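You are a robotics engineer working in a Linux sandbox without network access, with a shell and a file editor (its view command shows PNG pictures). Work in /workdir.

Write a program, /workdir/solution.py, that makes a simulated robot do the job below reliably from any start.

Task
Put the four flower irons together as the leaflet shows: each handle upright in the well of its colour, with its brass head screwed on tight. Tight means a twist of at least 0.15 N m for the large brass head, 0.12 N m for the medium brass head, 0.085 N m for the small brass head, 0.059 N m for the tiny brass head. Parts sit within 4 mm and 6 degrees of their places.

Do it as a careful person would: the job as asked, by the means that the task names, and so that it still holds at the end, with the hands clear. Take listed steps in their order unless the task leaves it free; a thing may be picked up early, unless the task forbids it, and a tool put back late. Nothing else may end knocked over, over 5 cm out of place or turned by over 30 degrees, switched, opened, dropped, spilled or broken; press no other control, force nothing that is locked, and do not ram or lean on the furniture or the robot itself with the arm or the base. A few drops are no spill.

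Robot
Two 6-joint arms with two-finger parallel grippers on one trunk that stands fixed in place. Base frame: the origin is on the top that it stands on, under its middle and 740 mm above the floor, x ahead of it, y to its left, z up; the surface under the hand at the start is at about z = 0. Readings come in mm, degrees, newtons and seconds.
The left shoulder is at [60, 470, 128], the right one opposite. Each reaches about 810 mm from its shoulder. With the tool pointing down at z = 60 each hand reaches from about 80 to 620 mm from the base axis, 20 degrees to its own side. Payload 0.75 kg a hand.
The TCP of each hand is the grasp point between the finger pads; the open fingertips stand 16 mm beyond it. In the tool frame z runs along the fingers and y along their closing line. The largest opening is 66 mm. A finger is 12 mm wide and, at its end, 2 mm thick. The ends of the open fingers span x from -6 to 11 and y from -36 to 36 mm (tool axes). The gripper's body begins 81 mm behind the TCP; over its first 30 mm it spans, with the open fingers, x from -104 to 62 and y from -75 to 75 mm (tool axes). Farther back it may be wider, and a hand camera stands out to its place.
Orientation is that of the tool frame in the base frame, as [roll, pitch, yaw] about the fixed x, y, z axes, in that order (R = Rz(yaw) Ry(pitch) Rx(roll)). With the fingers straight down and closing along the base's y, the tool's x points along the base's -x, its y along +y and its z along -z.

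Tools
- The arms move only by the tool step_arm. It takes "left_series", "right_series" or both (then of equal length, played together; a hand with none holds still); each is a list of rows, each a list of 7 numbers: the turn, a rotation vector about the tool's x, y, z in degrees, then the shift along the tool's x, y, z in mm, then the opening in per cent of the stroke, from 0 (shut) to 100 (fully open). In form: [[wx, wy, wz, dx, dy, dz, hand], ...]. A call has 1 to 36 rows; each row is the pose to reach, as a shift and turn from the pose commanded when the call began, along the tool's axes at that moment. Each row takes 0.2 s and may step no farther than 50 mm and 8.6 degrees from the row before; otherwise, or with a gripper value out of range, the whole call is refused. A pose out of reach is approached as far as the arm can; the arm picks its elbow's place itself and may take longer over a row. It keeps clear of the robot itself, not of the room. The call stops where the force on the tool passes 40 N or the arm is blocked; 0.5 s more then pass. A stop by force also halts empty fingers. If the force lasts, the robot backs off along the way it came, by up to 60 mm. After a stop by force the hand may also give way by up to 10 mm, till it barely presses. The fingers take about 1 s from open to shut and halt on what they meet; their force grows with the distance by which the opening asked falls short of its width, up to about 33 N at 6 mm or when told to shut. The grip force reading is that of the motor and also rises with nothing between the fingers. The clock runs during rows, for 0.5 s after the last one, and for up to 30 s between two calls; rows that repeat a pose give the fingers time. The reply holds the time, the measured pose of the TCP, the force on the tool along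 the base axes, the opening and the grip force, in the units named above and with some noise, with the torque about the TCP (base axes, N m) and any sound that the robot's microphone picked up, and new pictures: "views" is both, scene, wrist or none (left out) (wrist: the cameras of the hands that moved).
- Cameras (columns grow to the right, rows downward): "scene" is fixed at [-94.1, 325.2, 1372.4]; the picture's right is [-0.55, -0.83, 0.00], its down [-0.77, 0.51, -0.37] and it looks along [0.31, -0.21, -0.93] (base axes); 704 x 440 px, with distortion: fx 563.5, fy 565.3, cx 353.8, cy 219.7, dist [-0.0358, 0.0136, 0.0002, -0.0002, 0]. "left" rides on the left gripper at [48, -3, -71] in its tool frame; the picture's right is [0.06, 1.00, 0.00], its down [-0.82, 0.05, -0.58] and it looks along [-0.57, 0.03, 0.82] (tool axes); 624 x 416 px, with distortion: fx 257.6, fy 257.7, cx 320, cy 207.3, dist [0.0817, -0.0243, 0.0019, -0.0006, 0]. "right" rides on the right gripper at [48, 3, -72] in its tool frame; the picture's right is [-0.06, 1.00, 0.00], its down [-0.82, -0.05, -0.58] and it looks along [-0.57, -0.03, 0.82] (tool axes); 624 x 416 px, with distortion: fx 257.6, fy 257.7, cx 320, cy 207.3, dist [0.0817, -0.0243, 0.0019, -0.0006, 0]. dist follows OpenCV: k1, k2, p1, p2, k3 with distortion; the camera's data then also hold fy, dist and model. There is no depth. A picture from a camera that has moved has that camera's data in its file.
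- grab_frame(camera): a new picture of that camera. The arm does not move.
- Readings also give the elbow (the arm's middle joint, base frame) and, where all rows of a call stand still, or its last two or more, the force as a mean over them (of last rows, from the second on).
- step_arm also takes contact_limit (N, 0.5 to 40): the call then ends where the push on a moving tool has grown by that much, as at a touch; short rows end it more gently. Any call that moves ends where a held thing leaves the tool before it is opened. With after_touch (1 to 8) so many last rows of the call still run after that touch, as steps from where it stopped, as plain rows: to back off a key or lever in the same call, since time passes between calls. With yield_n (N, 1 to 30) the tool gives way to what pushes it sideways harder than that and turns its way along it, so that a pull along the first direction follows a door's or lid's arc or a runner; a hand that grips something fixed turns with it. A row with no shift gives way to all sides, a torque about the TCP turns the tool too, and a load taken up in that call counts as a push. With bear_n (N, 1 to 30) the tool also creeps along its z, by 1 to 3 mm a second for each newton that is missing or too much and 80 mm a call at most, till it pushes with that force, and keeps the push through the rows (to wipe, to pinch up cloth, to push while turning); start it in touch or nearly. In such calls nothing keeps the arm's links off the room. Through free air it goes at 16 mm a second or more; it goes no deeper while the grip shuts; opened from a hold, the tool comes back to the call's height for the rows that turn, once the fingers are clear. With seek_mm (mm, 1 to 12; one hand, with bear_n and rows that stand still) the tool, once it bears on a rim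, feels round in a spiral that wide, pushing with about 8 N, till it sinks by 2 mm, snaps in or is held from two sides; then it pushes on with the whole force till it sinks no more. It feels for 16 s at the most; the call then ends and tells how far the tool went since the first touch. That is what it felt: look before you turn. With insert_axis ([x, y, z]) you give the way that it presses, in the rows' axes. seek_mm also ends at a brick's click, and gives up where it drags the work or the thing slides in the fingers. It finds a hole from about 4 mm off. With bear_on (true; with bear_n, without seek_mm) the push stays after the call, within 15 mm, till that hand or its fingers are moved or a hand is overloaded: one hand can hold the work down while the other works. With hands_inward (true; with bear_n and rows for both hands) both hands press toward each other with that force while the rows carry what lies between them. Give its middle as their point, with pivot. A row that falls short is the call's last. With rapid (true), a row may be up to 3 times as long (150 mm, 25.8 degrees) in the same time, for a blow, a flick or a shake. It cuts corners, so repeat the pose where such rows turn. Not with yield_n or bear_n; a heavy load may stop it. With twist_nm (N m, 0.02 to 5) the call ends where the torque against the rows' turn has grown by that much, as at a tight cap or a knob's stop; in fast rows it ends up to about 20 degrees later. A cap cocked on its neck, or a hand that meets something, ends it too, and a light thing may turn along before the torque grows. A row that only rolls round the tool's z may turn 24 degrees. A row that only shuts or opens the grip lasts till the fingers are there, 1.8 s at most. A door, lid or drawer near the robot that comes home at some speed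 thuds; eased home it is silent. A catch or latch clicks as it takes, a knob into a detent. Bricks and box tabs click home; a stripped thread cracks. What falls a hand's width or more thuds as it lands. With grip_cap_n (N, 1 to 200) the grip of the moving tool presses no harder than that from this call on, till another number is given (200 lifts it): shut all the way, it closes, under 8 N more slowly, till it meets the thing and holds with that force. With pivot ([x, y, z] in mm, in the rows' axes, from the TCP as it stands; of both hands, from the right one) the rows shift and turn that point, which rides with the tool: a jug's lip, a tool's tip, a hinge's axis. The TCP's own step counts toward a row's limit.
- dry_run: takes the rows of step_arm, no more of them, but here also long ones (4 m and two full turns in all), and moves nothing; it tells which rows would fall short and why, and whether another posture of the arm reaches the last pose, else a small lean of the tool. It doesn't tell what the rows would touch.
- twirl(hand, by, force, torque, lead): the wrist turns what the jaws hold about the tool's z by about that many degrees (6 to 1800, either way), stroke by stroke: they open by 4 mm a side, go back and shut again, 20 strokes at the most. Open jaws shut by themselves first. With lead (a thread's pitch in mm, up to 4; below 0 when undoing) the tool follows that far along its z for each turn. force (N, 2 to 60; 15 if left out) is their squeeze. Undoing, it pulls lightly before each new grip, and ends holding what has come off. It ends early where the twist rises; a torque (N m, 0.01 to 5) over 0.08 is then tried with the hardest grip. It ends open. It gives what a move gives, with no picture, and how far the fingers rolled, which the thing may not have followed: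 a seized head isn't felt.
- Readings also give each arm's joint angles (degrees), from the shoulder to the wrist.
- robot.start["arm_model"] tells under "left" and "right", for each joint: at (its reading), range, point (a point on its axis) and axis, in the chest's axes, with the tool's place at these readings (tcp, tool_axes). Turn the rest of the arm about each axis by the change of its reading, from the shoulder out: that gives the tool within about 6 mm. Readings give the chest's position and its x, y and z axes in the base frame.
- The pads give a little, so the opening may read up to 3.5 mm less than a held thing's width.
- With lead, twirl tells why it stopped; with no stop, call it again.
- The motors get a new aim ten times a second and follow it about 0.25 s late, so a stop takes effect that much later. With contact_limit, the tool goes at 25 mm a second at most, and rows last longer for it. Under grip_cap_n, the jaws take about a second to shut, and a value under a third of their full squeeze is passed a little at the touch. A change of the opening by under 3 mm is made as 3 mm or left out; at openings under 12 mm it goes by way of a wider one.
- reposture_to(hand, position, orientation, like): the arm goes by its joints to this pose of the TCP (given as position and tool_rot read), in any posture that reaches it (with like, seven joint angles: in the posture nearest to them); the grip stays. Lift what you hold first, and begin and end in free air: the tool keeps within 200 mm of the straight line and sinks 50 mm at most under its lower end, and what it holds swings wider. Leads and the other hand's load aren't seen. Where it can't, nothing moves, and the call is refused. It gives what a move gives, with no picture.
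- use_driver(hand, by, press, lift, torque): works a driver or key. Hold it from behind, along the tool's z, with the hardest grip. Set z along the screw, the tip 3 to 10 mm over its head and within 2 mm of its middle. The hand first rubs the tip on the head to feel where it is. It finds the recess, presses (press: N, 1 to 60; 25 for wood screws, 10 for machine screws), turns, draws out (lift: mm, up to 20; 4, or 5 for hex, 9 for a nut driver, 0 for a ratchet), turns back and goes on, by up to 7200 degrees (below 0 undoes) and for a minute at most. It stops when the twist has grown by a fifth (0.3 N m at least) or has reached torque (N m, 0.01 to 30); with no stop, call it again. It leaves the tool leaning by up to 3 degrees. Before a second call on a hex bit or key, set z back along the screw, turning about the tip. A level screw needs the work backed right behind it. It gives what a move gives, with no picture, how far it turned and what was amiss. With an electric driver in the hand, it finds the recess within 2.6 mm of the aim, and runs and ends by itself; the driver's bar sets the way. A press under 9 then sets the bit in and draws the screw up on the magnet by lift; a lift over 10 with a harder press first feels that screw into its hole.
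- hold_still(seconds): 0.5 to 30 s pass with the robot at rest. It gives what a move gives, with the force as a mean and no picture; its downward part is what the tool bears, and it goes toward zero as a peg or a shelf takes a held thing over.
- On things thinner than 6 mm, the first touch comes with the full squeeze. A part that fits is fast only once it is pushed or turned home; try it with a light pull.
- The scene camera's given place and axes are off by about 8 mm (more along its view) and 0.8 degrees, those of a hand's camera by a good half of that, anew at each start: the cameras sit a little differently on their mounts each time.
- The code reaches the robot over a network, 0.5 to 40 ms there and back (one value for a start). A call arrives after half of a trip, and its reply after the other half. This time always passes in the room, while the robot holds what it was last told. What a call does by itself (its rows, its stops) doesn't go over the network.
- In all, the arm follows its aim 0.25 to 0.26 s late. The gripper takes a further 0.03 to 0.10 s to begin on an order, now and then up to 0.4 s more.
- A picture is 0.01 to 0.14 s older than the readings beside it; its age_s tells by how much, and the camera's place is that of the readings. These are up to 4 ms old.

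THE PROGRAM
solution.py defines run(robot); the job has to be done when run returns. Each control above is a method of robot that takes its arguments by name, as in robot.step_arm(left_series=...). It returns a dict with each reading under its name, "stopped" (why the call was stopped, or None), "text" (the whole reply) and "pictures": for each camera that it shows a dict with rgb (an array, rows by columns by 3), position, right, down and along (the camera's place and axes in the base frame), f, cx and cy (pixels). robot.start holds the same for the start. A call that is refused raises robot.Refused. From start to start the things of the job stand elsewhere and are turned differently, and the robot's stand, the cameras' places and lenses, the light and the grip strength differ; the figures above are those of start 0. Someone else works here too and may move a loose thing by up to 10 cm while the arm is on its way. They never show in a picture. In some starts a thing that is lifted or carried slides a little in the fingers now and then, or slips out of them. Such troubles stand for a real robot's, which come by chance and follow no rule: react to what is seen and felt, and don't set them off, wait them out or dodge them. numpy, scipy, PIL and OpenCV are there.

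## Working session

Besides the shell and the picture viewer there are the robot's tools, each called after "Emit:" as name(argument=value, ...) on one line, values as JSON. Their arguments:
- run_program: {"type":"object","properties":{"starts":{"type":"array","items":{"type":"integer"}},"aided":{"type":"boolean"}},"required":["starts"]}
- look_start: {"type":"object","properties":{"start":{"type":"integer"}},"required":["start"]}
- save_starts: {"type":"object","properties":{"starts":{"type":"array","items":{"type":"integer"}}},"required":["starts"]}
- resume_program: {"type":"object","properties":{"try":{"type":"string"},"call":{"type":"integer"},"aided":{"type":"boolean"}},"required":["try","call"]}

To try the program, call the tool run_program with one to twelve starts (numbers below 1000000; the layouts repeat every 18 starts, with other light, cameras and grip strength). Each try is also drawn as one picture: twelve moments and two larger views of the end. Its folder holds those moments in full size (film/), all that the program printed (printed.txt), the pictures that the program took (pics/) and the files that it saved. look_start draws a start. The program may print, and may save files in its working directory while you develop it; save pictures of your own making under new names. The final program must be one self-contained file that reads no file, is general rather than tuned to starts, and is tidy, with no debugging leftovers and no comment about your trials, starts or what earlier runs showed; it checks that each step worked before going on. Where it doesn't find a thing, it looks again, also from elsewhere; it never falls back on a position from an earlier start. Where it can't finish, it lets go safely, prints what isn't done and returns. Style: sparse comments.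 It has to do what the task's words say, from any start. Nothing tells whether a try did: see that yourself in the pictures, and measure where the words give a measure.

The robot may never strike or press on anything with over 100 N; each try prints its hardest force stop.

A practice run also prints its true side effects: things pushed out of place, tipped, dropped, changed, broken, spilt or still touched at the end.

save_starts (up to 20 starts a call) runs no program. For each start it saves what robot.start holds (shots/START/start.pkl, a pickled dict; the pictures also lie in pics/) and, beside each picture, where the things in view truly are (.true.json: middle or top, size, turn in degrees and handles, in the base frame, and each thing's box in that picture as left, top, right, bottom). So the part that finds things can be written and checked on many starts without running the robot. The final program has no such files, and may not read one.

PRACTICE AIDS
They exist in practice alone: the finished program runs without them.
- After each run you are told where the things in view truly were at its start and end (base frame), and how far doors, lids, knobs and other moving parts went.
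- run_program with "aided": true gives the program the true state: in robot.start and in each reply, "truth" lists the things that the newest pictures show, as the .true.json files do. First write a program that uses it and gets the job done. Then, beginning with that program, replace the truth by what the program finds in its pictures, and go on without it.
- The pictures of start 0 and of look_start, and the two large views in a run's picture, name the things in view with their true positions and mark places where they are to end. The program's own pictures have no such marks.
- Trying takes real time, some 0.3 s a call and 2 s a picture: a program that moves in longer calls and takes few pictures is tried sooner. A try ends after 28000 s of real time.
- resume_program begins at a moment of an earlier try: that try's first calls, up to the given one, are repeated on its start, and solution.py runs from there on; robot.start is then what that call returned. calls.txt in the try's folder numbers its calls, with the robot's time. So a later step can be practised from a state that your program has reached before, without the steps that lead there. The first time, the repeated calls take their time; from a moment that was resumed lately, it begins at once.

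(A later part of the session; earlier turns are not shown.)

```bash
cd /workdir; ls; ls src dev; wc -l src/*; grep '^#' runs/026_start0/dbg.txt | head -200
```

```text
__pycache__
dev
pics
runs
shots
solution.py
src
start0
dev:
base0.py
base1.py
base2.py
build.sh
calib1.py
calib2.py
cam.py
dbghead.py
dbgtail.py
e1.py
e2.py
e3.py
e4.py
e5.py
e6.py
e7.py
e8.py
e9.py
expcal.py
kin.py
last.sh
lib.py
mkdata.py
mont.py
pairs.py
plot.py
tfind.py
tplan.py

src:
a_geom.py
b_view.py
c_stand.py
d_arm.py
e_parts.py
f_room.py
g_find.py
h_bench.py
i_plan.py
j_job.py
z_run.py
  156 src/a_geom.py
  143 src/b_view.py
  136 src/c_stand.py
  158 src/d_arm.py
  216 src/e_parts.py
  123 src/f_room.py
  138 src/g_find.py
  254 src/h_bench.py
  183 src/i_plan.py
  328 src/j_job.py
    7 src/z_run.py
 1842 total
# pick red handle left cost 1.1999941559121654 axis [-0.97  0.   -0.26] tool z [-0.24 -0.11 -0.96] 42.8
# insert cost 1.3680993506780885 tool z [-0.75 -0.62 -0.23]
# confirm red handle (array([-0.25,  2.09, -0.98]), np.float64(0.402334137407815))
# pick large head right cost 0.7084137214308968 axis [-0.98 -0.    0.17] tool z [ 0.01 -0.01 -1.  ] 60.0
# set cost 0.806950555477393 tool z [-0.31  0.83 -0.46]
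# steady red handle left cost 1.0999721489438754 tool z [-0.74 -0.62 -0.26]
#   gauge [ 2.96 -9.6  14.59] bore [339.87 120.57 141.01] clues 4 [-0.22  0.27  0.    0.04] axis [ 0.02 -0.1  -0.99] TRUE [ 2.18 -7.87 13.51] tilts 6 1
#      tip [-0.38 -0.63  8.38] F [-1.4 -2.1 -1.8]
#      tip [ 0.45  0.18 -2.95] F [-0.7  0.4  0.3]
#      tip [ 0.61  0.27 -3.26] F [0.4 1.6 0. ]
#      tip [ 2.45  1.29 -2.71] F [-0.4  0.2  1.4]
#      tip [ 2.76  1.52 -3.14] F [1.5 2.3 1.3]
#      tip [ 4.09  1.99 -4.13] F [4.8 8.7 4. ]
#      tip [ 3.88 -0.9  -2.24] F [  2.5   2.6 -10.5]
# confirm large head (array([ 1.22,  2.04, -0.08]), np.float64(0.33347548978195757))
# tighten large head left cost 0.8515120724135188 tool z [-0.  0. -1.]
# steady red handle right cost 1.211668740929937 tool z [ 0.91  0.33 -0.26]
#    stroke 0 1 idle 0.05630631500198623 twist 0.07189424499007982 lag 0.7537039696803682 w 37.0 [339.72 121.95 218.71] TRUE head [331.0, 122.0, 186.0] 179.0 1 handle [333.0, 120.0, 76.0] 145.0 1
#    stroke 0 2 idle 0.05630631500198623 twist 0.048615332172914076 lag -0.014906757884336262 w 37.0 [338.98 122.44 218.73] TRUE head [333.0, 124.0, 186.0] 79.0 2 handle [332.0, 120.0, 77.0] 146.0 2
#    stroke 0 3 idle 0.05630631500198623 twist 0.03694266882388312 lag 0.19896312260838897 w 37.0 [338.27 123.94 219.08] TRUE head [333.0, 122.0, 186.0] -21.0 1 handle [333.0, 120.0, 77.0] 146.0 1
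#    stroke 1 1 idle 0.04618738187267075 twist 0.06198681515411927 lag 0.1397488757286429 w 37.0 [342.16 121.58 222.08] TRUE head [336.0, 121.0, 185.0] -121.0 1 handle [334.0, 119.0, 76.0] 146.0 1
#    stroke 1 2 idle 0.04618738187267075 twist 0.04274828582320949 lag 0.3695848604372471 w 37.0 [341.95 122.28 221.78] TRUE head [334.0, 121.0, 184.0] 140.0 1 handle [334.0, 120.0, 76.0] 146.0 1
#    stroke 1 3 idle 0.04618738187267075 twist 0.06879327974674618 lag 0.3192543425240831 w 37.0 [342.59 120.61 221.8 ] TRUE head [335.0, 121.0, 184.0] 40.0 1 handle [334.0, 120.0, 76.0] 146.0 1
#    stroke 2 1 idle 0.06187731050027957 twist 0.05902031153073535 lag 0.7104229465491618 w 37.0 [338.2  122.81 220.41] TRUE head [331.0, 122.0, 184.0] -60.0 2 handle [333.0, 120.0, 76.0] 146.0 2
#    stroke 2 2 idle 0.06187731050027957 twist 0.07681819603326505 lag 0.7698239468049438 w 37.0 [339.38 123.32 220.11] TRUE head [333.0, 123.0, 183.0] -160.0 2 handle [332.0, 120.0, 76.0] 146.0 2
#    stroke 2 3 idle 0.06187731050027957 twist 0.05546973026762275 lag 0.9904081225758711 w 37.0 [338.89 123.23 219.97] TRUE head [333.0, 122.0, 183.0] 101.0 1 handle [333.0, 120.0, 76.0] 146.0 1
#    stroke 3 1 idle 0.055529772644755476 twist 0.04574564653658006 lag 0.3305387058320882 w 37.0 [340.84 122.35 218.82] TRUE head [334.0, 122.0, 182.0] 1.0 1 handle [333.0, 120.0, 76.0] 146.0 1
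#    stroke 3 2 idle 0.055529772644755476 twist 0.365391773744838 lag 0.3838896357122049 w 37.0 [337.23 120.33 219.12] TRUE head [330.0, 118.0, 182.0] -93.0 1 handle [332.0, 118.0, 76.0] 120.0 1
# TROUBLE the left arm stopped: stopped in row 5 (left hand): the held thing left the tool; the commanded pose is now the measured one
# tighten large head left cost 0.8580159564654193 tool z [-0.  0. -1.]
# steady red handle right cost 1.4930352878480595 tool z [ 0.91  0.33 -0.26]
#    stroke 0 1 idle 0.0914202730918724 twist 0.22438533799779736 lag 2.297410634199751 w 32.2 [350.76 119.54 218.97] TRUE head [326.0, 122.0, 183.0] -118.0 3 handle [331.0, 119.0, 77.0] 95.0 3
# TROUBLE the left arm stopped: stopped in row 3 (left hand): the held thing left the tool; the commanded pose is now the measured one
# tighten large head left cost 0.9222087550717178 tool z [-0.  0. -1.]
# steady red handle right cost 1.5568490965625763 tool z [ 0.91  0.33 -0.26]
#    stroke 0 1 idle 0.08284120720511844 twist 0.4127387068404429 lag 2.3093366115955893 w 37.0 [334.48 126.51 217.7 ] TRUE head [327.0, 125.0, 182.0] -118.0 4 handle [331.0, 121.0, 76.0] 95.0 3
#    stroke 0 2 idle 0.08284120720511844 twist 0.13869776274730378 lag 2.0311822270511453 w 33.6 [335.3  131.62 217.98] TRUE head [326.0, 120.0, 182.0] -144.0 3 handle [331.0, 119.0, 76.0] 68.0 3
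# TROUBLE the left arm stopped: stopped in row 4 (left hand): the held thing left the tool; the commanded pose is now the measured one
# tighten large head left cost 1.8799461239160988 tool z [-0.  0. -1.]
# steady red handle right cost 1.4088127030194366 tool z [ 0.91  0.33 -0.26]
#    stroke 0 1 idle 0.06144330386489523 twist 0.24655720365230788 lag 3.14868546292214 w 23.2 [351.65 127.9  219.78] TRUE head [323.0, 129.0, 182.0] -138.0 6 handle [330.0, 122.0, 77.0] 74.0 6
# TROUBLE the left arm stopped: stopped in row 3 (left hand): the held thing left the tool; the commanded pose is now the measured one
# tighten large head left cost 1.319935047756718 tool z [-0.  0. -1.]
# steady red handle right cost 1.468291122313996 tool z [ 0.91  0.33 -0.26]
#    stroke 0 1 idle 0.07463930058367492 twist 0.46084328822390835 lag 2.4634507993779633 w 37.0 [331.49 130.15 220.89] TRUE head [323.0, 129.0, 182.0] -139.0 5 handle [330.0, 122.0, 77.0] 73.0 5
# TROUBLE the left arm stopped: stopped in row 5 (left hand): the held thing left the tool; the commanded pose is now the measured one
# tighten large head left cost 2.312378535940188 tool z [-0.  0. -1.]
# steady red handle right cost 2.4161967656864403 tool z [ 0.98  0.17 -0.12]
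#    stroke 0 1 idle 0.05202268532026162 twist 0.36802914788344293 lag 2.3357006764148562 w 29.4 [350.88 125.66 220.88] TRUE head [325.0, 127.0, 183.0] -174.0 4 handle [331.0, 121.0, 77.0] 39.0 4
# TROUBLE the left arm stopped: stopped in row 3 (left hand): the held thing left the tool; the commanded pose is now the measured one
# TROUBLE the right arm stopped: it fell short
# tighten large head left cost 2.0936746361266607 tool z [-0.  0. -1.]
# steady red handle right cost 1.8595320674094011 tool z [ 0.93  0.34 -0.12]
#    stroke 0 1 idle 0.07151214925110633 twist 0.3521073966705444 lag 3.3638790396218146 w 27.7 [350.56 127.35 221.52] TRUE head [324.0, 128.0, 182.0] -170.0 5 handle [330.0, 121.0, 77.0] 42.0 5
# TROUBLE the left arm stopped: stopped in row 4 (left hand): the held thing left the tool; the commanded pose is now the measured one
# pick green handle left cost 1.1648221963079994 axis [-0.97 -0.   -0.26] tool z [-0.24 -0.11 -0.96] 42.8
# TROUBLE the right arm stopped: stopped in row 6 (right hand): the force on the tool passed its limit at 45 N (the readings are from after the stop); the commanded pose is now the measured one
# pick green handle left cost 1.2996716376289048 axis [-0.97 -0.   -0.26] tool z [-0.24 -0.11 -0.96] 42.8
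# insert cost 1.744891313677934 tool z [ 0.84  0.49 -0.24]
# confirm green handle (array([-0.01, -0.38,  1.26]), np.float64(1.0974904535008485))
# pick medium head right cost 0.3614854529158053 axis [-0.98  0.    0.17] tool z [ 0.02  0.05 -1.  ] 50.0
# set cost 1.4960405772697845 tool z [-0.49  0.86 -0.17]
# steady green handle left cost 1.7741183307963193 tool z [ 0.93  0.34 -0.12]
#   gauge [ 0.98 -4.13 15.88] bore [339.9   54.21 141.69] clues 6 [-0.41  1.17 -0.77 -0.08 -0.72 -0.58] axis [ 0. -0. -1.] TRUE [ 2.17 -4.18 15.25] tilts 1 0
#   gauge [ 0.16 -0.1  12.54] bore [339.71  54.34 141.62] clues 6 [-0.05  0.03 -0.03 -0.01 -0.03 -0.02] axis [ 0.    0.01 -1.  ] TRUE [ 0.02  0.27 11.25] tilts 0 0
#      tip [-0.6  -0.11  2.01] F [-1.5 -1.9 -3.2]
#      tip [0.03 0.31 0.59] F [1.2 0.9 0.2]
#      tip [-1.98 -0.49  0.62] F [ 1.5  1.2 -0.1]
#      tip [1.27 1.9  0.93] F [-1.7  0.   1.8]
#      tip [-0.11  1.27  0.17] F [ 0.2 -0.4 -0.1]
#      tip [ 0.5   1.76 -5.  ] F [4.  3.1 1.5]
#      tip [ 2.17  1.5  -3.27] F [ 0.4 -0.6 -6.3]
# confirm medium head (array([-2.78,  0.06, -1.51]), np.float64(1.1774244759029817))
# tighten medium head left cost 1.7875823016441494 tool z [-0.  0. -1.]
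# steady green handle right cost 2.043376658722526 tool z [ 0.86  0.5  -0.12]
#    stroke 0 1 idle 0.08203930661238325 twist 0.012552168750730702 lag -0.1266199688307623 w 26.6 [342.03  55.72 213.43] TRUE head [333.0, 55.0, 180.0] -171.0 1 handle [332.0, 54.0, 76.0] -45.0 1
#    stroke 0 2 idle 0.08203930661238325 twist -0.03073345601193856 lag -0.4645579991825267 w 26.6 [339.69  55.27 213.64] TRUE head [332.0, 56.0, 180.0] 89.0 1 handle [332.0, 54.0, 77.0] -45.0 1
#    stroke 0 3 idle 0.08203930661238325 twist -0.004915096102812169 lag -0.45105460265469205 w 26.6 [339.88  56.58 212.88] TRUE head [333.0, 55.0, 180.0] -11.0 1 handle [333.0, 54.0, 76.0] -45.0 1
#    stroke 1 1 idle 0.07401163881283868 twist 0.005741811617720777 lag 0.35091435946615845 w 26.9 [341.34  54.72 214.88] TRUE head [335.0, 54.0, 179.0] -111.0 1 handle [333.0, 54.0, 76.0] -45.0 1
#    stroke 1 2 idle 0.07401163881283868 twist 0.013010733868477953 lag 0.5050096904824766 w 26.9 [343.05  55.45 214.58] TRUE head [334.0, 54.0, 179.0] 149.0 1 handle [333.0, 54.0, 76.0] -45.0 1
#    stroke 1 3 idle 0.07401163881283868 twist -0.0010350584139335595 lag 0.4406932570802426 w 26.9 [342.77  53.74 214.52] TRUE head [334.0, 54.0, 178.0] 50.0 0 handle [333.0, 54.0, 76.0] -45.0 0
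#    stroke 2 1 idle 0.07565196677044173 twist 0.02582293556176521 lag 0.12621435203833056 w 26.9 [341.13  55.52 214.39] TRUE head [333.0, 55.0, 178.0] -50.0 0 handle [333.0, 54.0, 76.0] -45.0 0
#    stroke 2 2 idle 0.07565196677044173 twist 0.03600981734110831 lag 0.38828856689237257 w 26.9 [341.33  55.93 214.57] TRUE head [334.0, 55.0, 178.0] -150.0 1 handle [333.0, 54.0, 77.0] -45.0 1
#    stroke 2 3 idle 0.07565196677044173 twist 0.017654305621200073 lag -0.0034211940682662857 w 26.9 [341.66  55.15 214.09] TRUE head [334.0, 55.0, 178.0] 110.0 0 handle [333.0, 54.0, 76.0] -45.0 0
#    stroke 3 1 idle 0.06415521533428722 twist 0.014986555676649124 lag -0.005256443373456265 w 26.9 [340.96  55.44 215.81] TRUE head [334.0, 55.0, 177.0] 10.0 0 handle [333.0, 54.0, 76.0] -45.0 1
#    stroke 3 2 idle 0.06415521533428722 twist 0.28173105328985293 lag 0.7524660730410417 w 26.9 [341.75  56.05 215.4 ] TRUE head [334.0, 55.0, 177.0] -60.0 0 handle [333.0, 54.0, 76.0] -45.0 0
#    stroke 3 3 idle 0.06415521533428722 twist 0.2858407467693793 lag 0.6592787971303982 w 26.9 [340.85  56.03 215.79] TRUE head [333.0, 56.0, 177.0] -61.0 1 handle [333.0, 54.0, 76.0] -45.0 1
# pick blue handle left cost 0.7007683212001449 axis [-0.97 -0.   -0.26] tool z [-0.25 -0.12 -0.96] 42.8
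# insert cost 1.6812705277397955 tool z [ 0.96  0.17 -0.22]
# confirm blue handle (array([-0.34, -0.1 , -0.2 ]), np.float64(0.12414696432448635))
# pick small head right cost 1.1669053188140213 axis [-0.98  0.    0.17] tool z [ 0.04 -0.01 -1.  ] 44.0
# set cost 1.2839561405350048 tool z [-0.5   0.85 -0.17]
# steady blue handle left cost 1.5771809722800012 tool z [ 0.95  0.17 -0.26]
#   gauge [ 0.71 -3.37 14.4 ] bore [340.42 -11.93 140.34] clues 6 [ 0.04  0.42 -0.73 -0.1  -0.67 -0.45] axis [ 0.01  0.   -1.  ] TRUE [ 1.22 -1.93 12.25] tilts 0 0
#      tip [-1.28 -0.45  1.25] F [ 2.1  0.6 -2.4]
#      tip [0.59 0.58 1.24] F [ 0.4 -0.9 -0.3]
#      tip [-1.62 -0.41  1.5 ] F [-0.9 -1.3  1.8]
#      tip [2.79 2.16 1.48] F [ 2.1 -1.   0.5]
#      tip [ 0.77  0.95 -0.59] F [1.7 1.9 1.1]
#      tip [ 1.32  2.32 -4.96] F [4.5 3.6 1.8]
#      tip [ 2.24  1.12 -1.41] F [ 0.4  2.  -9.2]
# confirm small head (array([-2.08,  1.17, -2.19]), np.float64(0.9827935323464128))
# tighten small head right cost 2.5088539965113053 tool z [ 0.02  0.03 -1.  ]
# steady blue handle left cost 1.9022619606865874 tool z [ 0.98  0.17 -0.12]
#    stroke 0 1 idle 0.044655334776973046 twist 0.02896223048089558 lag 0.9647359525665834 w 18.8 [340.13 -16.07 207.26] TRUE head [333.0, -17.0, 176.0] 173.0 1 handle [333.0, -14.0, 76.0] -67.0 1
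#    stroke 0 2 idle 0.044655334776973046 twist 0.04400832043067808 lag 0.649172126861101 w 18.8 [340.33 -17.08 206.98] TRUE head [331.0, -16.0, 176.0] 73.0 1 handle [333.0, -14.0, 76.0] -66.0 2
#    stroke 0 3 idle 0.044655334776973046 twist 0.06200303468793711 lag 0.685357332749175 w 18.8 [340.22 -17.26 206.14] TRUE head [333.0, -15.0, 176.0] -27.0 1 handle [333.0, -14.0, 76.0] -66.0 1
#    stroke 1 1 idle 0.07690016024752852 twist 0.03783109214901925 lag 0.24792312118165427 w 20.4 [342.38 -16.29 211.55] TRUE head [334.0, -14.0, 176.0] -126.0 0 handle [334.0, -13.0, 76.0] -66.0 0
#    stroke 1 2 idle 0.07690016024752852 twist 0.01959122331536728 lag 0.6182258322019901 w 20.4 [340.9  -15.01 211.58] TRUE head [335.0, -15.0, 175.0] 134.0 1 handle [334.0, -14.0, 76.0] -66.0 1
#    stroke 1 3 idle 0.07690016024752852 twist 0.03164006074788038 lag 0.24029711973410658 w 20.4 [341.47 -14.35 211.22] TRUE head [333.0, -15.0, 175.0] 34.0 1 handle [334.0, -14.0, 76.0] -66.0 1
#    stroke 2 1 idle 0.060026878933692934 twist 0.010745480344750424 lag 0.48439424503877565 w 20.4 [339.91 -15.88 215.68] TRUE head [333.0, -16.0, 175.0] -66.0 1 handle [333.0, -14.0, 76.0] -66.0 1
#    stroke 2 2 idle 0.060026878933692934 twist 0.00028368689056654933 lag 0.3708075455472065 w 20.4 [340.02 -17.62 216.43] TRUE head [331.0, -17.0, 176.0] -166.0 2 handle [333.0, -14.0, 77.0] -66.0 2
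#    stroke 2 3 idle 0.060026878933692934 twist 0.04193436500018355 lag 0.4982192607593563 w 20.4 [340.84 -17.85 216.23] TRUE head [333.0, -15.0, 176.0] 95.0 1 handle [334.0, -14.0, 77.0] -66.0 1
#    stroke 3 1 idle 0.08011928185663 twist 0.00868978205094341 lag 0.14678613098244012 w 20.4 [340.69 -16.23 213.12] TRUE head [333.0, -16.0, 174.0] -5.0 1 handle [333.0, -14.0, 76.0] -66.0 1
#    stroke 3 2 idle 0.08011928185663 twist 0.17808801778185304 lag 0.3078711675468457 w 20.4 [341.4  -16.65 212.62] TRUE head [332.0, -16.0, 174.0] -76.0 1 handle [333.0, -14.0, 76.0] -66.0 1
#    stroke 3 3 idle 0.08011928185663 twist 0.1666904272339346 lag 0.5334419213861255 w 20.4 [338.89 -14.92 214.01] TRUE head [331.0, -16.0, 174.0] -77.0 2 handle [333.0, -14.0, 76.0] -67.0 2
# pick yellow handle left cost 0.3963521862439711 axis [-0.97 -0.   -0.26] tool z [-0.24 -0.12 -0.96] 42.8
# insert cost 1.8127582970772955 tool z [ 0.95 -0.17 -0.24]
# confirm yellow handle (array([ 1.6 ,  1.11, -0.27]), np.float64(0.9675152533933431))
# pick tiny head right cost 1.0840728553379932 axis [-0.91 -0.    0.42] tool z [-0.69  0.58 -0.43] 38.0
# set cost 1.048863921084131 tool z [-0.16  0.87 -0.46]
# steady yellow handle left cost 1.7826208415038955 tool z [ 0.97  0.   -0.26]
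#   gauge [-0.97 -2.7   9.55] bore [341.49 -84.03 141.45] clues 6 [ 0.33 -1.25 -0.13  0.02 -0.2   0.04] axis [ 0.02 -0.12 -0.99] TRUE [ 0.83 -5.49  8.53] tilts 5 2
#   gauge [ 2.4  -0.65 16.22] bore [340.19 -82.74 140.12] clues 6 [-0.33  0.32 -0.67 -0.13 -0.75 -0.5 ] axis [-0.    0.04 -1.  ] TRUE [ 2.86 -2.45 13.28] tilts 2 2
#      tip [-0.65  0.68  1.97] F [ 1.7  1.7 -1.1]
#      tip [ 0.74  1.   -0.04] F [1.1 1.4 1.4]
#      tip [-0.5   0.06 -0.71] F [0.9 1.7 1.6]
#      tip [ 2.72  0.56 -0.4 ] F [-2.4 -0.6  0.9]
#      tip [ 0.93 -0.07 -2.28] F [1.6 1.  2.2]
#      tip [ 1.68  0.25 -4.19] F [4.4 2.6 2.8]
#      tip [-0.94 -2.2   0.85] F [ 1.1  3.6 -9.2]
# confirm tiny head (array([-0.66,  1.9 , -1.28]), np.float64(1.1075605471312349))
# tighten tiny head right cost 1.2771005469462757 tool z [-0. -0. -1.]
# steady yellow handle left cost 1.7826208415038955 tool z [ 0.97  0.   -0.26]
#    stroke 0 1 idle 0.07234535818807167 twist -0.005205371617619511 lag 0.3644906973404278 w 13.7 [338.85 -86.44 207.2 ] TRUE head [332.0, -85.0, 173.0] 112.0 3 handle [333.0, -81.0, 77.0] -81.0 3
#    stroke 0 2 idle 0.07234535818807167 twist 0.004449495000956996 lag 0.636360172599181 w 13.7 [338.74 -86.81 206.29] TRUE head [331.0, -85.0, 173.0] 12.0 3 handle [333.0, -81.0, 77.0] -81.0 3
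#    stroke 0 3 idle 0.07234535818807167 twist 0.014534777265655469 lag 0.5800873694829166 w 13.4 [338.65 -86.83 205.49] TRUE head [332.0, -85.0, 173.0] -87.0 3 handle [333.0, -81.0, 76.0] -81.0 3
#    stroke 1 1 idle 0.07954111410618116 twist 0.011763965373861027 lag 0.4534931810361906 w 14.3 [338.75 -86.62 209.06] TRUE head [332.0, -85.0, 173.0] 173.0 2 handle [333.0, -81.0, 76.0] -81.0 2
#    stroke 1 2 idle 0.07954111410618116 twist 0.013004201976569055 lag 0.12031675009814755 w 14.3 [338.56 -85.84 209.26] TRUE head [332.0, -84.0, 172.0] 73.0 2 handle [333.0, -81.0, 76.0] -81.0 2
#    stroke 1 3 idle 0.07954111410618116 twist 0.008791842486825421 lag 0.25428626032121215 w 14.3 [338.25 -85.81 209.17] TRUE head [331.0, -85.0, 172.0] -26.0 2 handle [333.0, -81.0, 76.0] -80.0 2
#    stroke 2 1 idle 0.06491208818761612 twist 0.02592827103901571 lag 0.38176828083729175 w 14.3 [338.54 -86.53 209.54] TRUE head [332.0, -84.0, 172.0] -126.0 2 handle [333.0, -81.0, 76.0] -80.0 2
#    stroke 2 2 idle 0.06491208818761612 twist 0.014416854025392514 lag 0.554066590908929 w 14.3 [338.03 -85.7  209.35] TRUE head [332.0, -84.0, 172.0] 135.0 2 handle [333.0, -81.0, 76.0] -80.0 2
#    stroke 2 3 idle 0.06491208818761612 twist 0.011886549561751697 lag 0.3811663147217266 w 14.3 [338.33 -85.4  209.26] TRUE head [331.0, -85.0, 172.0] 35.0 2 handle [333.0, -81.0, 76.0] -80.0 2
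#    stroke 3 1 idle 0.08225425080261947 twist 0.00878981026122333 lag 0.1481652591897366 w 14.3 [339.46 -85.95 209.53] TRUE head [332.0, -84.0, 171.0] -65.0 2 handle [333.0, -81.0, 76.0] -80.0 2
#    stroke 3 2 idle 0.08225425080261947 twist 0.08063434132999489 lag 0.6096880109183429 w 14.3 [340.58 -84.24 209.28] TRUE head [334.0, -83.0, 171.0] -135.0 2 handle [334.0, -81.0, 76.0] -80.0 2
#    stroke 3 3 idle 0.08225425080261947 twist 0.0912403401041326 lag 0.23519491458960692 w 14.3 [340.68 -84.25 208.88] TRUE head [333.0, -83.0, 171.0] -135.0 2 handle [334.0, -81.0, 76.0] -80.0 2
```

```bash
cd /workdir; cat src/a_geom.py src/d_arm.py src/j_job.py
```

```text
import collections
import copy
import itertools

import cv2
import numpy as np
from scipy.optimize import least_squares
from scipy.sparse.csgraph import dijkstra
from scipy.spatial.transform import Rotation

# Units: mm, degrees, N. Poses are 4 x 4 matrices in the base frame.
X, Y, Z = np.eye(3)


class Trouble(Exception):
    """A step that did not work."""


# ---------------------------------------------------------------- geometry

def norm(v):
    return np.linalg.norm(v, axis=-1)


def unit(v):
    v = np.asarray(v, float)
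    return v / np.maximum(norm(v), 1e-12)[..., None]


def turn(v):
    return cv2.Rodrigues(np.radians(np.asarray(v, float)))[0]


def rotvec(R):
    return Rotation.from_matrix(R).as_rotvec(degrees=True)


def angle(a, b):
    return np.degrees(np.arccos(np.clip(np.sum(unit(a) * unit(b), -1), -1, 1)))


def pose(R=np.eye(3), p=(0, 0, 0)):
    T = np.eye(4)
    T[:3, :3], T[:3, 3] = R, p
    return T


def inv(T):
    return pose(T[:3, :3].T, -T[:3, :3].T @ T[:3, 3])


def apply(T, P):
    return np.asarray(P, float) @ T[:3, :3].T + T[:3, 3]


def shifted(T, d):
    return pose(T[:3, :3], T[:3, 3] + d)


def backed(T, distance):
    return shifted(T, -distance * T[:3, 2])


def nudge(v):
    return pose(turn(v[:3]), v[3:6])


def twist(T):
    return np.r_[rotvec(T[:3, :3]), T[:3, 3]]


def heading(az):
    return np.array([np.cos(np.radians(az)), np.sin(np.radians(az)), 0])


def azimuth(v):
    return np.degrees(np.arctan2(v[1], v[0]))


def tool_axes(az, pitch=0, spin=0):
    """Fingers straight down at pitch 0, level and pointing along az at pitch 90."""
    return turn(az * Z) @ turn(-pitch * Y) @ np.diag([-1., 1, -1]) @ turn(spin * Z)


def frame(z, y):
    z = unit(z)
    y = unit(y - z * np.dot(y, z))
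    return np.stack([np.cross(y, z), y, z], 1)


def swing(a, b):
    """The least rotation that takes direction a to direction b."""
    return turn(unit(np.cross(a, b)) * angle(a, b))


def along(axis, p):
    """A pose with its z along axis and, unless that is upright, its x downward."""
    return pose(frame(axis, np.cross(Z, axis) + 1e-6 * Y), p)


def blend(A, B, t):
    w = rotvec(A[:3, :3].T @ B[:3, :3])
    return pose(A[:3, :3] @ turn(w * t), A[:3, 3] + t * (B[:3, 3] - A[:3, 3]))


def chain(a, b, radius):
    """Spheres (x, y, z, radius) along a line."""
    n = int(norm(np.subtract(b, a)) / radius) + 2
    return np.c_[np.linspace(a, b, n), np.full(n, radius)]


def carried(T, spheres):
    return np.c_[apply(T, spheres[:, :3]), spheres[:, 3]]


def jacobian(fun, x, step=1e-2):
    r = fun(x)
    return r, np.stack([(fun(x + step * e) - r) / step for e in np.eye(len(x))], 1)


# -------------------------------------------------------------- kinematics

UPPER_ARM, FOREARM, HAND, ELBOW_OFFSET = 305.94, 300., 200., 11.31
JOINT_LOW = np.array([-175., -104, 2, -175, -105, -175])
JOINT_HIGH = np.array([175., 70, 178, 175, 126, 175])


def shoulder(sign):
    return np.array([60., -470. * sign, 128.])


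def links(sign, q):
    """Elbow, wrist and tool pose; sign is 1 for the right arm, -1 for the left."""
    R = turn(sign * q[0] * Z)
    elbow = shoulder(sign) + UPPER_ARM * (R @ turn((q[1] + ELBOW_OFFSET) * Y))[:, 2]
    R = R @ turn((q[1] + q[2]) * Y)
    wrist = elbow + FOREARM * R[:, 2]
    R = R @ turn(sign * q[3] * Z) @ turn(q[4] * Y) @ turn(sign * q[5] * Z)
    return elbow, wrist, pose(R, wrist + HAND * R[:, 2])


def forward(sign, q):
    return links(sign, q)[2]


def inverse(sign, T):
    d = T[:3, 3] - HAND * T[:3, 2] - shoulder(sign)
    span = norm(d)
    if not 100 < span < UPPER_ARM + FOREARM - 0.2:
        return None
    bend = np.degrees(np.arccos((span ** 2 - UPPER_ARM ** 2 - FOREARM ** 2) / (2 * UPPER_ARM * FOREARM)))
    lean = angle(d, Z) - np.degrees(np.arccos((UPPER_ARM ** 2 + span ** 2 - FOREARM ** 2) / (2 * UPPER_ARM * span)))
    W = (turn(azimuth(d) * Z) @ turn((lean + bend) * Y)).T @ T[:3, :3]
    return np.array([sign * azimuth(d), lean - ELBOW_OFFSET, bend + ELBOW_OFFSET, sign * azimuth(W[:, 2]),
                     angle(W[:, 2], Z), sign * azimuth([-W[2, 0], W[2, 1]])])


# -------------------------------------------------------------------- arms

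FULL_OPENING = 66.
JOINT_PLAY = np.array([0.22, 0.5, 0.25, 0.1, 0.08, 0.25])


class Arm:
    """One arm: its true pose, and moves that make up for the joints' sag and friction."""

    def __init__(self, robot, side, latest):
        self.robot, self.side, self.latest = robot, side, latest
        self.sign = 1 if side == 'right' else -1
        self.offsets, self.mount_error, self.sightings = np.zeros(6), np.zeros(6), []
        self.sag, self.gain = np.zeros(6), np.ones(3)
        self.part = self.hold = None
        self.aim, self.opening = self.reported, FULL_OPENING
        self.mount = inv(self.reported) @ View(robot.start['pictures'][side]).reported

    def reading(self, name):
        return np.array(self.latest[f'{self.side}_{name}'], float)

    @property
    def reported(self):
        return pose(Rotation.from_euler('xyz', self.reading('tool_rot'), degrees=True).as_matrix(),
                    self.reading('position'))

    @property
    def motors(self):
        return np.delete(self.reading('joint angles'), 2)

    @property
    def q(self):
        return self.motors + self.offsets

    @property
    def correction(self):
        return forward(self.sign, self.q) @ inv(forward(self.sign, self.motors))

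    @property
    def T(self):
        return self.correction @ self.reported

    @property
    def width(self):
        return float(self.reading('width'))

    @property
    def camera(self):
        """The camera's true pose in the tool frame."""
        return self.mount @ nudge(self.mount_error)

    @property
    def anchored(self):
        """Whether the hand grips a part that stands in the stand."""
        return self.part is not None and self.part.T is not None

    def spheres(self):
        return hand_spheres(self.width, () if self.part is None else carried(self.hold, self.part.spheres))

    def call(self, tool, **arguments):
        reply = getattr(self.robot, tool)(**arguments)
        self.latest.update(reply)
        return reply

    def play(self, aims, **options):
        """Sends poses as rows."""
        for first in range(0, len(aims), 36):
            batch = aims[first:first + 36]
            rows = [[*map(float, twist(inv(self.aim) @ T)), 100 * self.opening / FULL_OPENING] for T in batch]
            reply = self.call('step_arm', **{self.side + '_series': rows}, **options)
            self.aim = batch[-1]
            dbg('  ', self.side, len(rows), 'rows', 'at', self.T[:3, 3], 'lag', (self.reported - self.aim)[:3, 3], 'F', self.reading('wrist_force'), 'w', self.width, self.latest[self.side + '_grasp_force'], 't', reply['t'], reply['stopped'] or '', options or '')  #DBG
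            if reply['stopped'] or norm(self.reported[:3, 3] - self.aim[:3, 3]) > 45:
                dbg(reply['text'][:600])  #DBG
                self.aim = self.reported
                raise Trouble(f'the {self.side} arm stopped: {reply["stopped"] or "it fell short"}')

    def learn_sag(self, moved):
        aimed = inverse(self.sign, self.aim)
        if aimed is not None:
            lead = aimed - self.motors
            sag = np.where(abs(moved) > 0.15, lead - np.sign(moved) * JOINT_PLAY,
                           np.clip(self.sag, lead - JOINT_PLAY, lead + JOINT_PLAY))
            self.sag = np.clip(sag, -2.5, 2.5)

    def follow(self, path, speed=1., rest=0, touching=False):
        """Moves through true joint angles, leading each joint by its sag and friction."""
        aimed = inverse(self.sign, self.aim)
        last = self.q
        lead = self.sag if aimed is None else aimed - self.motors
        aims = [self.aim]
        for q in path:
            lead = np.where(abs(q - last) > 0.1, self.sag + np.sign(q - last) * JOINT_PLAY, lead)
            last = np.where(abs(q - last) > 0.1, q, last)
            aims.append(forward(self.sign, np.clip(q - self.offsets + lead, JOINT_LOW + 0.5, JOINT_HIGH - 0.5)))
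        cost = np.cumsum([0] + [max(norm(d[3:]) / 40, norm(d[:3]) / 7.5, 1e-6) / speed
                                for d in (twist(inv(a) @ b) for a, b in zip(aims, aims[1:]))])
        marks = np.interp(np.linspace(0, cost[-1], int(np.ceil(cost[-1])) + 1)[1:], cost, np.arange(len(aims)))
        index = np.minimum(marks.astype(int), len(aims) - 2)
        rows = [blend(aims[i], aims[i + 1], m - i) for i, m in zip(index, marks)]
        before = self.motors
        self.play(rows + rows[-1:] * rest)
        if not touching:
            self.learn_sag(path[-1] - path[-10] if len(path) > 20 else self.motors - before)

    def move(self, T, speed=0.4, rest=0, touching=False):
        """Moves the tool along a straight line."""
        now = self.T
        d = twist(inv(now) @ T)
        n = int(max(norm(d[3:]) / 8, norm(d[:3]) / 3)) + 1
        path = [inverse(self.sign, blend(now, T, k / n)) for k in range(1, n + 1)]
        if any(q is None for q in path) or abs(np.diff([self.q] + path, axis=0)).max() > 45:
            raise Trouble('a pose is out of reach')
        self.follow(path, speed, rest, touching)

    def settle(self, T, point, tolerance, tries=3, touching=False):
        """Moves until the tool's point lies where it would at T."""
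        for _ in range(tries):
            self.move(T, 0.25, touching=touching)
            miss = apply(self.T, point) - apply(T, point)
            dbg('     settle', miss)  #DBG
            if norm(miss / tolerance) < 1:
                return

    def push(self, way, rows=3):
        """Shifts the aim, for the soft joints to press with."""
        self.play([shifted(self.aim, way * k / rows) for k in range(1, rows + 1)])

    def roll(self, degrees):
        rows = int(abs(degrees) / 23.5) + 1
        self.play([self.aim @ pose(turn(degrees * k / rows * Z)) for k in range(1, rows + 1)])

    def roll_torque(self, readings=4):
        """The torque with which the wrist turns about the tool's z."""
        total = 0
        for _ in range(readings):
            self.call('hold_still', seconds=0.5)
            total -= self.reading('ft_torque') @ self.reported[:3, 2]
        return total / readings

    def grip(self, opening, force=200):
        self.opening = float(np.clip(opening, 0, FULL_OPENING))
        self.play([self.aim] * 3, grip_cap_n=force)

    def look(self):
        view = View(self.robot.grab_frame(camera=self.side)['pictures'][self.side])
        view.arm, view.motors = self, self.motors
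        return self.locate(view)

    def locate(self, view):
        """Gives a view of this arm's camera its true pose and colours."""
        if (view.gain != self.gain).any():
            view.balance(self.gain)
        view.on_tool = inv(forward(self.sign, view.motors)) @ view.reported
        view.T = forward(self.sign, view.motors + self.offsets) @ view.on_tool @ nudge(self.mount_error)
        view.tool = view.T @ inv(self.camera)
        return view


# ------------------------------------------------------------------- the job

class Job(Planner):

    # ---- taking and letting go

    def pick(self, part, grasp):
        arm, G = grasp.arm, grasp.pose
        hold = inv(G) @ part.T
        dbg('# pick', part.name, arm.side, 'cost', grasp.cost, 'axis', hold[:3, 2], 'tool z', G[:3, 2], grasp.opening)  #DBG
        self.park(self.other(arm))
        arm.grip(grasp.opening)
        self.go(arm, reach(arm.sign, backed(G, 70)))
        for back, mm, tolerance, tries in ((25, 10, 4, 1), (0, 4, 2, 3)):
            self.track(part, self.look(arm), mm, 8)
            change = twist(inv(G) @ part.T @ inv(hold))
            if norm(change[:3]) > 15 or norm(change[3:]) > 16:
                raise Trouble(f'the {part.name} has moved')
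            G = part.T @ inv(hold)
            arm.settle(backed(G, back), np.zeros(3), tolerance, tries, touching=back == 0)
        arm.grip(0)
        if arm.width < 3:
            part.lost = True
            raise Trouble(f'the fingers missed the {part.name}')
        up = self.lifted(part, arm.T)
        arm.part, arm.hold, part.T = part, inv(arm.T) @ part.T, None
        arm.hold[1, 3] -= apply(arm.hold, apply(inv(hold), PAD) * Z)[1]
        arm.move(up, 0.3)
        self.check_hold(arm)
        return arm

    def check_hold(self, arm):
        """Sees how the part sits in the fingers now. Returns the view."""
        if arm.width < 3:
            raise Trouble(f'the {arm.part.name} has slipped out')
        view = self.look(arm)
        pivots = [pose(turn(a * Y), PAD) @ pose(p=-PAD) for a in (0, -20, 20)]
        hold = refit(arm.part, arm.hold, [view.seen_from(view.tool)], np.array([4, 0.7, 4]), np.array([12, 3, 12]), True, pivots)
        if hold is not None:
            arm.hold = pose(swing(arm.hold[:3, 2], hold[:3, 2]) @ arm.hold[:3, :3], hold[:3, 3])
        dbg('    hold', arm.hold[:3, 3], arm.hold[:3, 2], 'slant', np.degrees(np.arctan2(-arm.hold[0, 2], arm.hold[2, 2])), 'w', arm.width, hold is not None)  #DBG
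        return view

    def let_go(self, arm, margin=20):
        if arm.part is not None and arm.part.T is None:
            arm.part.T = arm.T @ arm.hold
        arm.grip(arm.width + margin)
        arm.part = None
        arm.move(backed(arm.T, 38))

    def lay_down(self, arm):
        G = self.free_spot(arm)
        dbg('# lay down', arm.part.name, G[:3, 3])  #DBG
        self.go(arm, reach(arm.sign, shifted(G, 70 * Z)))
        arm.move(shifted(G, 15 * Z))
        arm.settle(G, np.zeros(3), 3, 2, touching=True)
        arm.push(-4 * Z)
        self.let_go(arm, 14)

    def shift_aside(self, part):
        grasp = self.any_grasp(part)
        if grasp is None:
            part.lost = True
            raise Trouble(f'the {part.name} cannot be reached')
        self.lay_down(self.pick(part, grasp))

    def fetch(self, part):
        """Takes a part up so that it can be put in its place. Returns the arm."""
        for _ in range(3):
            if part.lost:
                self.search(part)
            grasp = self.direct_grasp(part)
            if grasp is not None:
                return self.pick(part, grasp)
            self.shift_aside(part)
        raise Trouble(f'no grasp suits the {part.name}')

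    def aimed(self, arm, G, s, target):
        """G, changed so that the held part is upright with the point s of its axis at target."""
        R = swing(G[:3, :3] @ arm.hold[:3, 2], self.place_of(arm.part)[:3, 2]) @ G[:3, :3]
        return pose(R, target - R @ apply(arm.hold, s * Z))

    def steady(self, handle, option):
        """Holds a handle in its well."""
        arm, hold = option.arm, inv(option.pose) @ self.place_of(handle)
        s = apply(inv(hold), PAD)[2]
        dbg('# steady', handle.name, arm.side, 'cost', option.cost, 'tool z', option.pose[:3, 2])  #DBG
        arm.grip(option.opening)
        self.go(arm, reach(arm.sign, backed(option.pose, 38)))
        seen = refit(handle, self.place_of(handle), [self.look(arm)], 4, 2)
        if seen is None:
            handle.lost = True
            raise Trouble(f'the {handle.name} is not in its well')
        miss = (seen - self.place_of(handle))[:3] @ [0, 0, s, 1]
        arm.settle(shifted(option.pose, np.clip(miss, -7, 7)), np.zeros(3), 3, 2)
        arm.grip(0)
        if abs(arm.width - 2 * handle.radius(s)) > 6:
            raise Trouble(f'the fingers missed the {handle.name}')
        arm.part, arm.hold = handle, hold

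    # ---- a handle into its well

    def place_handle(self, handle):
        well, butt = self.well(handle), np.zeros(3)
        for part in self.loose():
            if part is not handle and part.T is not None and sphere_gaps(
                    carried(part.T, part.spheres), chain(well, well + 40 * Z, WELL_RADIUS)).min() < 2:
                self.shift_aside(part)
        arm = self.fetch(handle)
        placing = cheapest(self.placings(arm, handle, arm.hold, arm.width))
        if placing is None:
            raise Trouble(f'the {handle.name} sits badly in the fingers')
        G, watcher = placing.pose, self.other(arm)
        dbg('# insert', 'cost', placing.cost, 'tool z', G[:3, 2])  #DBG
        self.go(arm, reach(arm.sign, shifted(G, 65 * Z)))
        self.check_hold(arm)
        arm.move(self.aimed(arm, G, 0, well + 14 * Z), rest=1)
        view = self.view_of(well + 35 * Z, [watcher], lambda sight: 3 * (1 - abs(sight @ G[:3, 1])), 190)
        for attempt in range(8):
            seen = refit(handle, arm.T @ arm.hold, [view], 4, 5)
            if seen is not None:
                arm.hold = inv(arm.T) @ seen
            target = well + 3 * min(attempt // 2, 1) * heading(137 * attempt)
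            dbg('    butt', apply(arm.T, arm.hold[:3, 3]) - well, (arm.T @ arm.hold)[:3, 2])  #DBG
            arm.settle(self.aimed(arm, G, 0, target + 7 * Z), arm.hold[:3, 3], np.array([2, 2, 4]))
            arm.move(self.aimed(arm, G, 0, target - 16 * Z), 0.25, touching=True)
            dbg('    butt', apply(arm.T, arm.hold[:3, 3]) - well)  #DBG
            if apply(arm.T, arm.hold[:3, 3])[2] < well[2] - 8:
                break
            arm.move(self.aimed(arm, G, 0, well + 14 * Z), 0.25, rest=1)
            self.check_hold(arm)
            view = self.look(watcher)
        else:
            raise Trouble(f'the {handle.name} does not go into its well')
        arm.move(self.aimed(arm, G, 0, well - WELL_DEPTH * Z), 0.25, touching=True)
        arm.push(-5 * Z)
        dbg('    butt', apply(arm.T, arm.hold[:3, 3]) - well)  #DBG
        self.let_go(arm)
        self.confirm(handle, self.look(watcher))

    def confirm(self, part, view):
        """Checks in a view that the part is in its place."""
        place = self.place_of(part)
        part.T = refit(part, place, [view], np.array([2.5, 2.5, 5]), 2.5)
        part.lost = part.T is None
        dbg('# confirm', part.name, None if part.lost else ((part.T - place)[:3, 3], angle(part.T[:3, 2], place[:3, 2])))  #DBG
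        if not self.in_place(part):
            part.T, part.lost = place, True
            raise Trouble(f'the {part.name} is not in its place')

    # ---- a head onto its handle

    def set_head(self, head):
        handle = self.mate(head)
        arm = self.fetch(head)
        holder = self.other(arm)
        _, placing, holding = self.team(self.placings(arm, head, arm.hold, arm.width), self.steadyings(holder, handle), 3)
        if placing is None:
            raise Trouble(f'the {head.name} sits badly in the fingers')
        G, bore = placing.pose, apply(handle.T, handle.LENGTH * Z)
        dbg('# set', 'cost', placing.cost, 'tool z', G[:3, 2])  #DBG
        self.steady(handle, holding)
        self.go(arm, reach(arm.sign, shifted(G, 40 * Z)))
        self.check_hold(arm)
        checkpoint('over', (self, head, G, bore))  #DBG
        self.find_thread(arm, G, bore)
        self.let_go(arm)
        self.let_go(holder)
        self.confirm(head, self.look(arm))

    def find_thread(self, arm, G, bore):
        head, misses = arm.part, 0
        for _ in range(24):
            arm.settle(self.aimed(arm, G, head.length, bore + 12 * Z), apply(arm.hold, head.length * Z), 4, 2)
            before, bore = bore, self.gauge(arm, bore)
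            if abs(arm.width - 2 * head.ball) > 5:
                raise Trouble(f'the {head.name} has shifted in the fingers')
            if norm(bore - before) < 5:
                if self.peck(arm, G, bore + min(0.3 * max(misses - 2, 0), 2.5) * heading(137 * misses)):
                    return
                misses += 1
        raise Trouble(f'the {head.name} does not go into its handle')

    def gauge(self, arm, bore):
        """Where the handle's bore is for the arm that holds the head, as both hands' cameras see it."""
        head, handle = arm.part, self.mate(arm.part)
        above, below = self.check_hold(arm), self.look(self.other(arm))
        T = arm.T @ arm.hold
        tip = apply(T, head.length * Z)
        clues = [(row, tip - bore) for row in np.diag([1 / 4, 1 / 4, 1 / 2])]
        seen = find_bore(above, bore, head.stud + 0.3)
        if seen is not None:
            side = unit(np.cross(Z, seen - above.eye))
            clues += [(side / 0.4, tip - seen), (unit(np.cross(side, seen - above.eye)) / 0.8, tip - seen)]
        stem, body = refit(head, T, [below], 4, 2, True), refit(handle, handle.T, [below], 4, 2, True)
        if stem is not None and body is not None:
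            clues.append((unit(np.cross(Z, bore - below.eye)) / 0.5,
                          apply(stem, head.length * Z) - apply(body, handle.LENGTH * Z)))
        offset = np.linalg.lstsq([row for row, _ in clues], [row @ d for row, d in clues], rcond=None)[0]
        dbg('#   gauge', offset, 'bore', tip - offset, 'clues', len(clues), np.array([row @ (d - offset) for row, d in clues]), 'axis', T[:3, 2], true_offset(head, handle, T))  #DBG
        return tip - offset

    def peck(self, arm, G, bore):
        """Tries the stud in the bore and turns it on a little. Returns whether it then holds against a pull."""
        tip = apply(arm.hold, arm.part.length * Z)

        def height():
            dbg('#      tip', apply(arm.T, tip) - bore, 'F', arm.reading('wrist_force'))  #DBG
            return apply(arm.T, tip)[2] - bore[2]

        arm.settle(self.aimed(arm, G, arm.part.length, bore + 3 * Z), tip, np.array([0.9, 0.9, 3]), 3, touching=True)
        arm.push(-(height() + 9) * Z)
        for roll in (3, -6, 3):
            if height() > -4:
                arm.roll(roll)
        arm.push(-4 * Z)
        height()  #DBG
        pivot = pose(p=apply(arm.reported, tip))
        arm.play([pivot @ pose(turn(-THREAD_START * k / 4 * Z)) @ inv(pivot) @ arm.aim for k in (1, 2, 3, 4)])
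        low, start = height(), arm.T
        arm.move(shifted(start, 16 * Z), 0.25, touching=True)
        if height() - low > 8:
            return False
        arm.move(start, 0.25, touching=True)
        return True

    # ---- screwing a head tight

    def tighten(self, head):
        handle = self.mate(head)
        _, twirling, holding = min((self.team(self.twirlings(arm, head), self.steadyings(self.other(arm), handle))
                                    for arm in self.arms), key=lambda team: team[0])
        if twirling is None:
            raise Trouble(f'the {head.name} cannot be reached from above')
        arm, opening = twirling.arm, 2 * head.ball + 14
        dbg('# tighten', head.name, arm.side, 'cost', twirling.cost, 'tool z', twirling.pose[:3, 2])  #DBG
        self.steady(handle, holding)
        arm.grip(opening)
        self.go(arm, reach(arm.sign, downward(arm, head.T[:3, 3], 45)[0]))
        ball = refit(head, head.T, [self.look(arm)], np.array([6, 6, 1.5]), 2)
        if ball is None or (G := downward(arm, ball[:3, 3], 7)[0]) is None:
            head.lost = True
            raise Trouble(f'the {head.name} is not on its handle')
        turned, tight = 0, 0
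        for stroke in range(9):
            arm.settle(G, 7 * Z, np.array([1.5, 1.5, 3]))
            arm.roll(20)
            idle = arm.roll_torque()
            arm.grip(0, 26 if stroke < 6 else 200)
            if abs(arm.width - 2 * head.ball) > 5:
                raise Trouble(f'the fingers missed the {head.name}')
            for part in (1, 2, 3):
                arm.roll(100)
                twist_now = arm.roll_torque() - idle
                tight += twist_now > 1.3 * head.tight
                dbg('#    stroke', stroke, part, 'idle', idle, 'twist', twist_now, 'lag', twist(inv(arm.reported) @ arm.aim)[2], 'w', arm.width, arm.T[:3, 3], true_turn(self, arm, head, handle))  #DBG
                if tight >= 2:
                    break
            arm.grip(opening)
            if tight >= 2:
                break
            arm.roll(-160)
            arm.roll(-160)
        else:
            raise Trouble(f'the {head.name} does not come tight')
        head.tightened = True
        arm.move(spun(downward(arm, ball[:3, 3], 45)[0], 20 + 100 * part))
        self.let_go(holding.arm)

    # ---- the whole job

    def free_hands(self):
        """Lets go of whatever the hands hold, without dropping it, and parks them."""
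        for arm in sorted(self.arms, key=lambda arm: arm.part in self.handles):
            if arm.part is not None and not arm.anchored and arm.width < 3:
                arm.part.T, arm.part.lost = shifted(arm.T @ arm.hold, -arm.T[2, 3] * Z), True
                arm.part = None
            if arm.part is not None and not arm.anchored:
                self.lay_down(arm)
            elif arm.anchored or (self.room(arm).clearance(arm.q) < [12, 40]).any():
                self.let_go(arm, 18)
        for arm in self.arms:
            self.park(arm)

    def next_step(self, handle):
        """Does the next step for one iron. Returns False when there is none."""
        head = self.mate(handle)
        checkpoint('step', self)  #DBG
        if handle.lost:
            self.search(handle)
        elif not self.in_place(handle):
            self.place_handle(handle)
        elif head.lost:
            self.search(head)
        elif not self.in_place(head):
            head.tightened = False
            self.set_head(head)
        elif not head.tightened:
            self.tighten(head)
        else:
            return False
        return True

    def assemble(self, handle, refused):
        failures = 0
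        while failures < 8:
            try:
                if failures:
                    self.free_hands()
                while self.next_step(handle):
                    pass
                return
            except (Trouble, refused) as trouble:
                failures += 1
                self.restless = 0.4 * failures
                print('Trouble:', trouble)
                dbg('# TROUBLE', trouble)  #DBG

    def work(self, refused):
        for head in self.heads:
            if not head.lost and self.boxed_in(head):
                self.shift_aside(head)
        for handle in self.handles:
            self.restless = 0
            self.assemble(handle, refused)
        self.free_hands()
```

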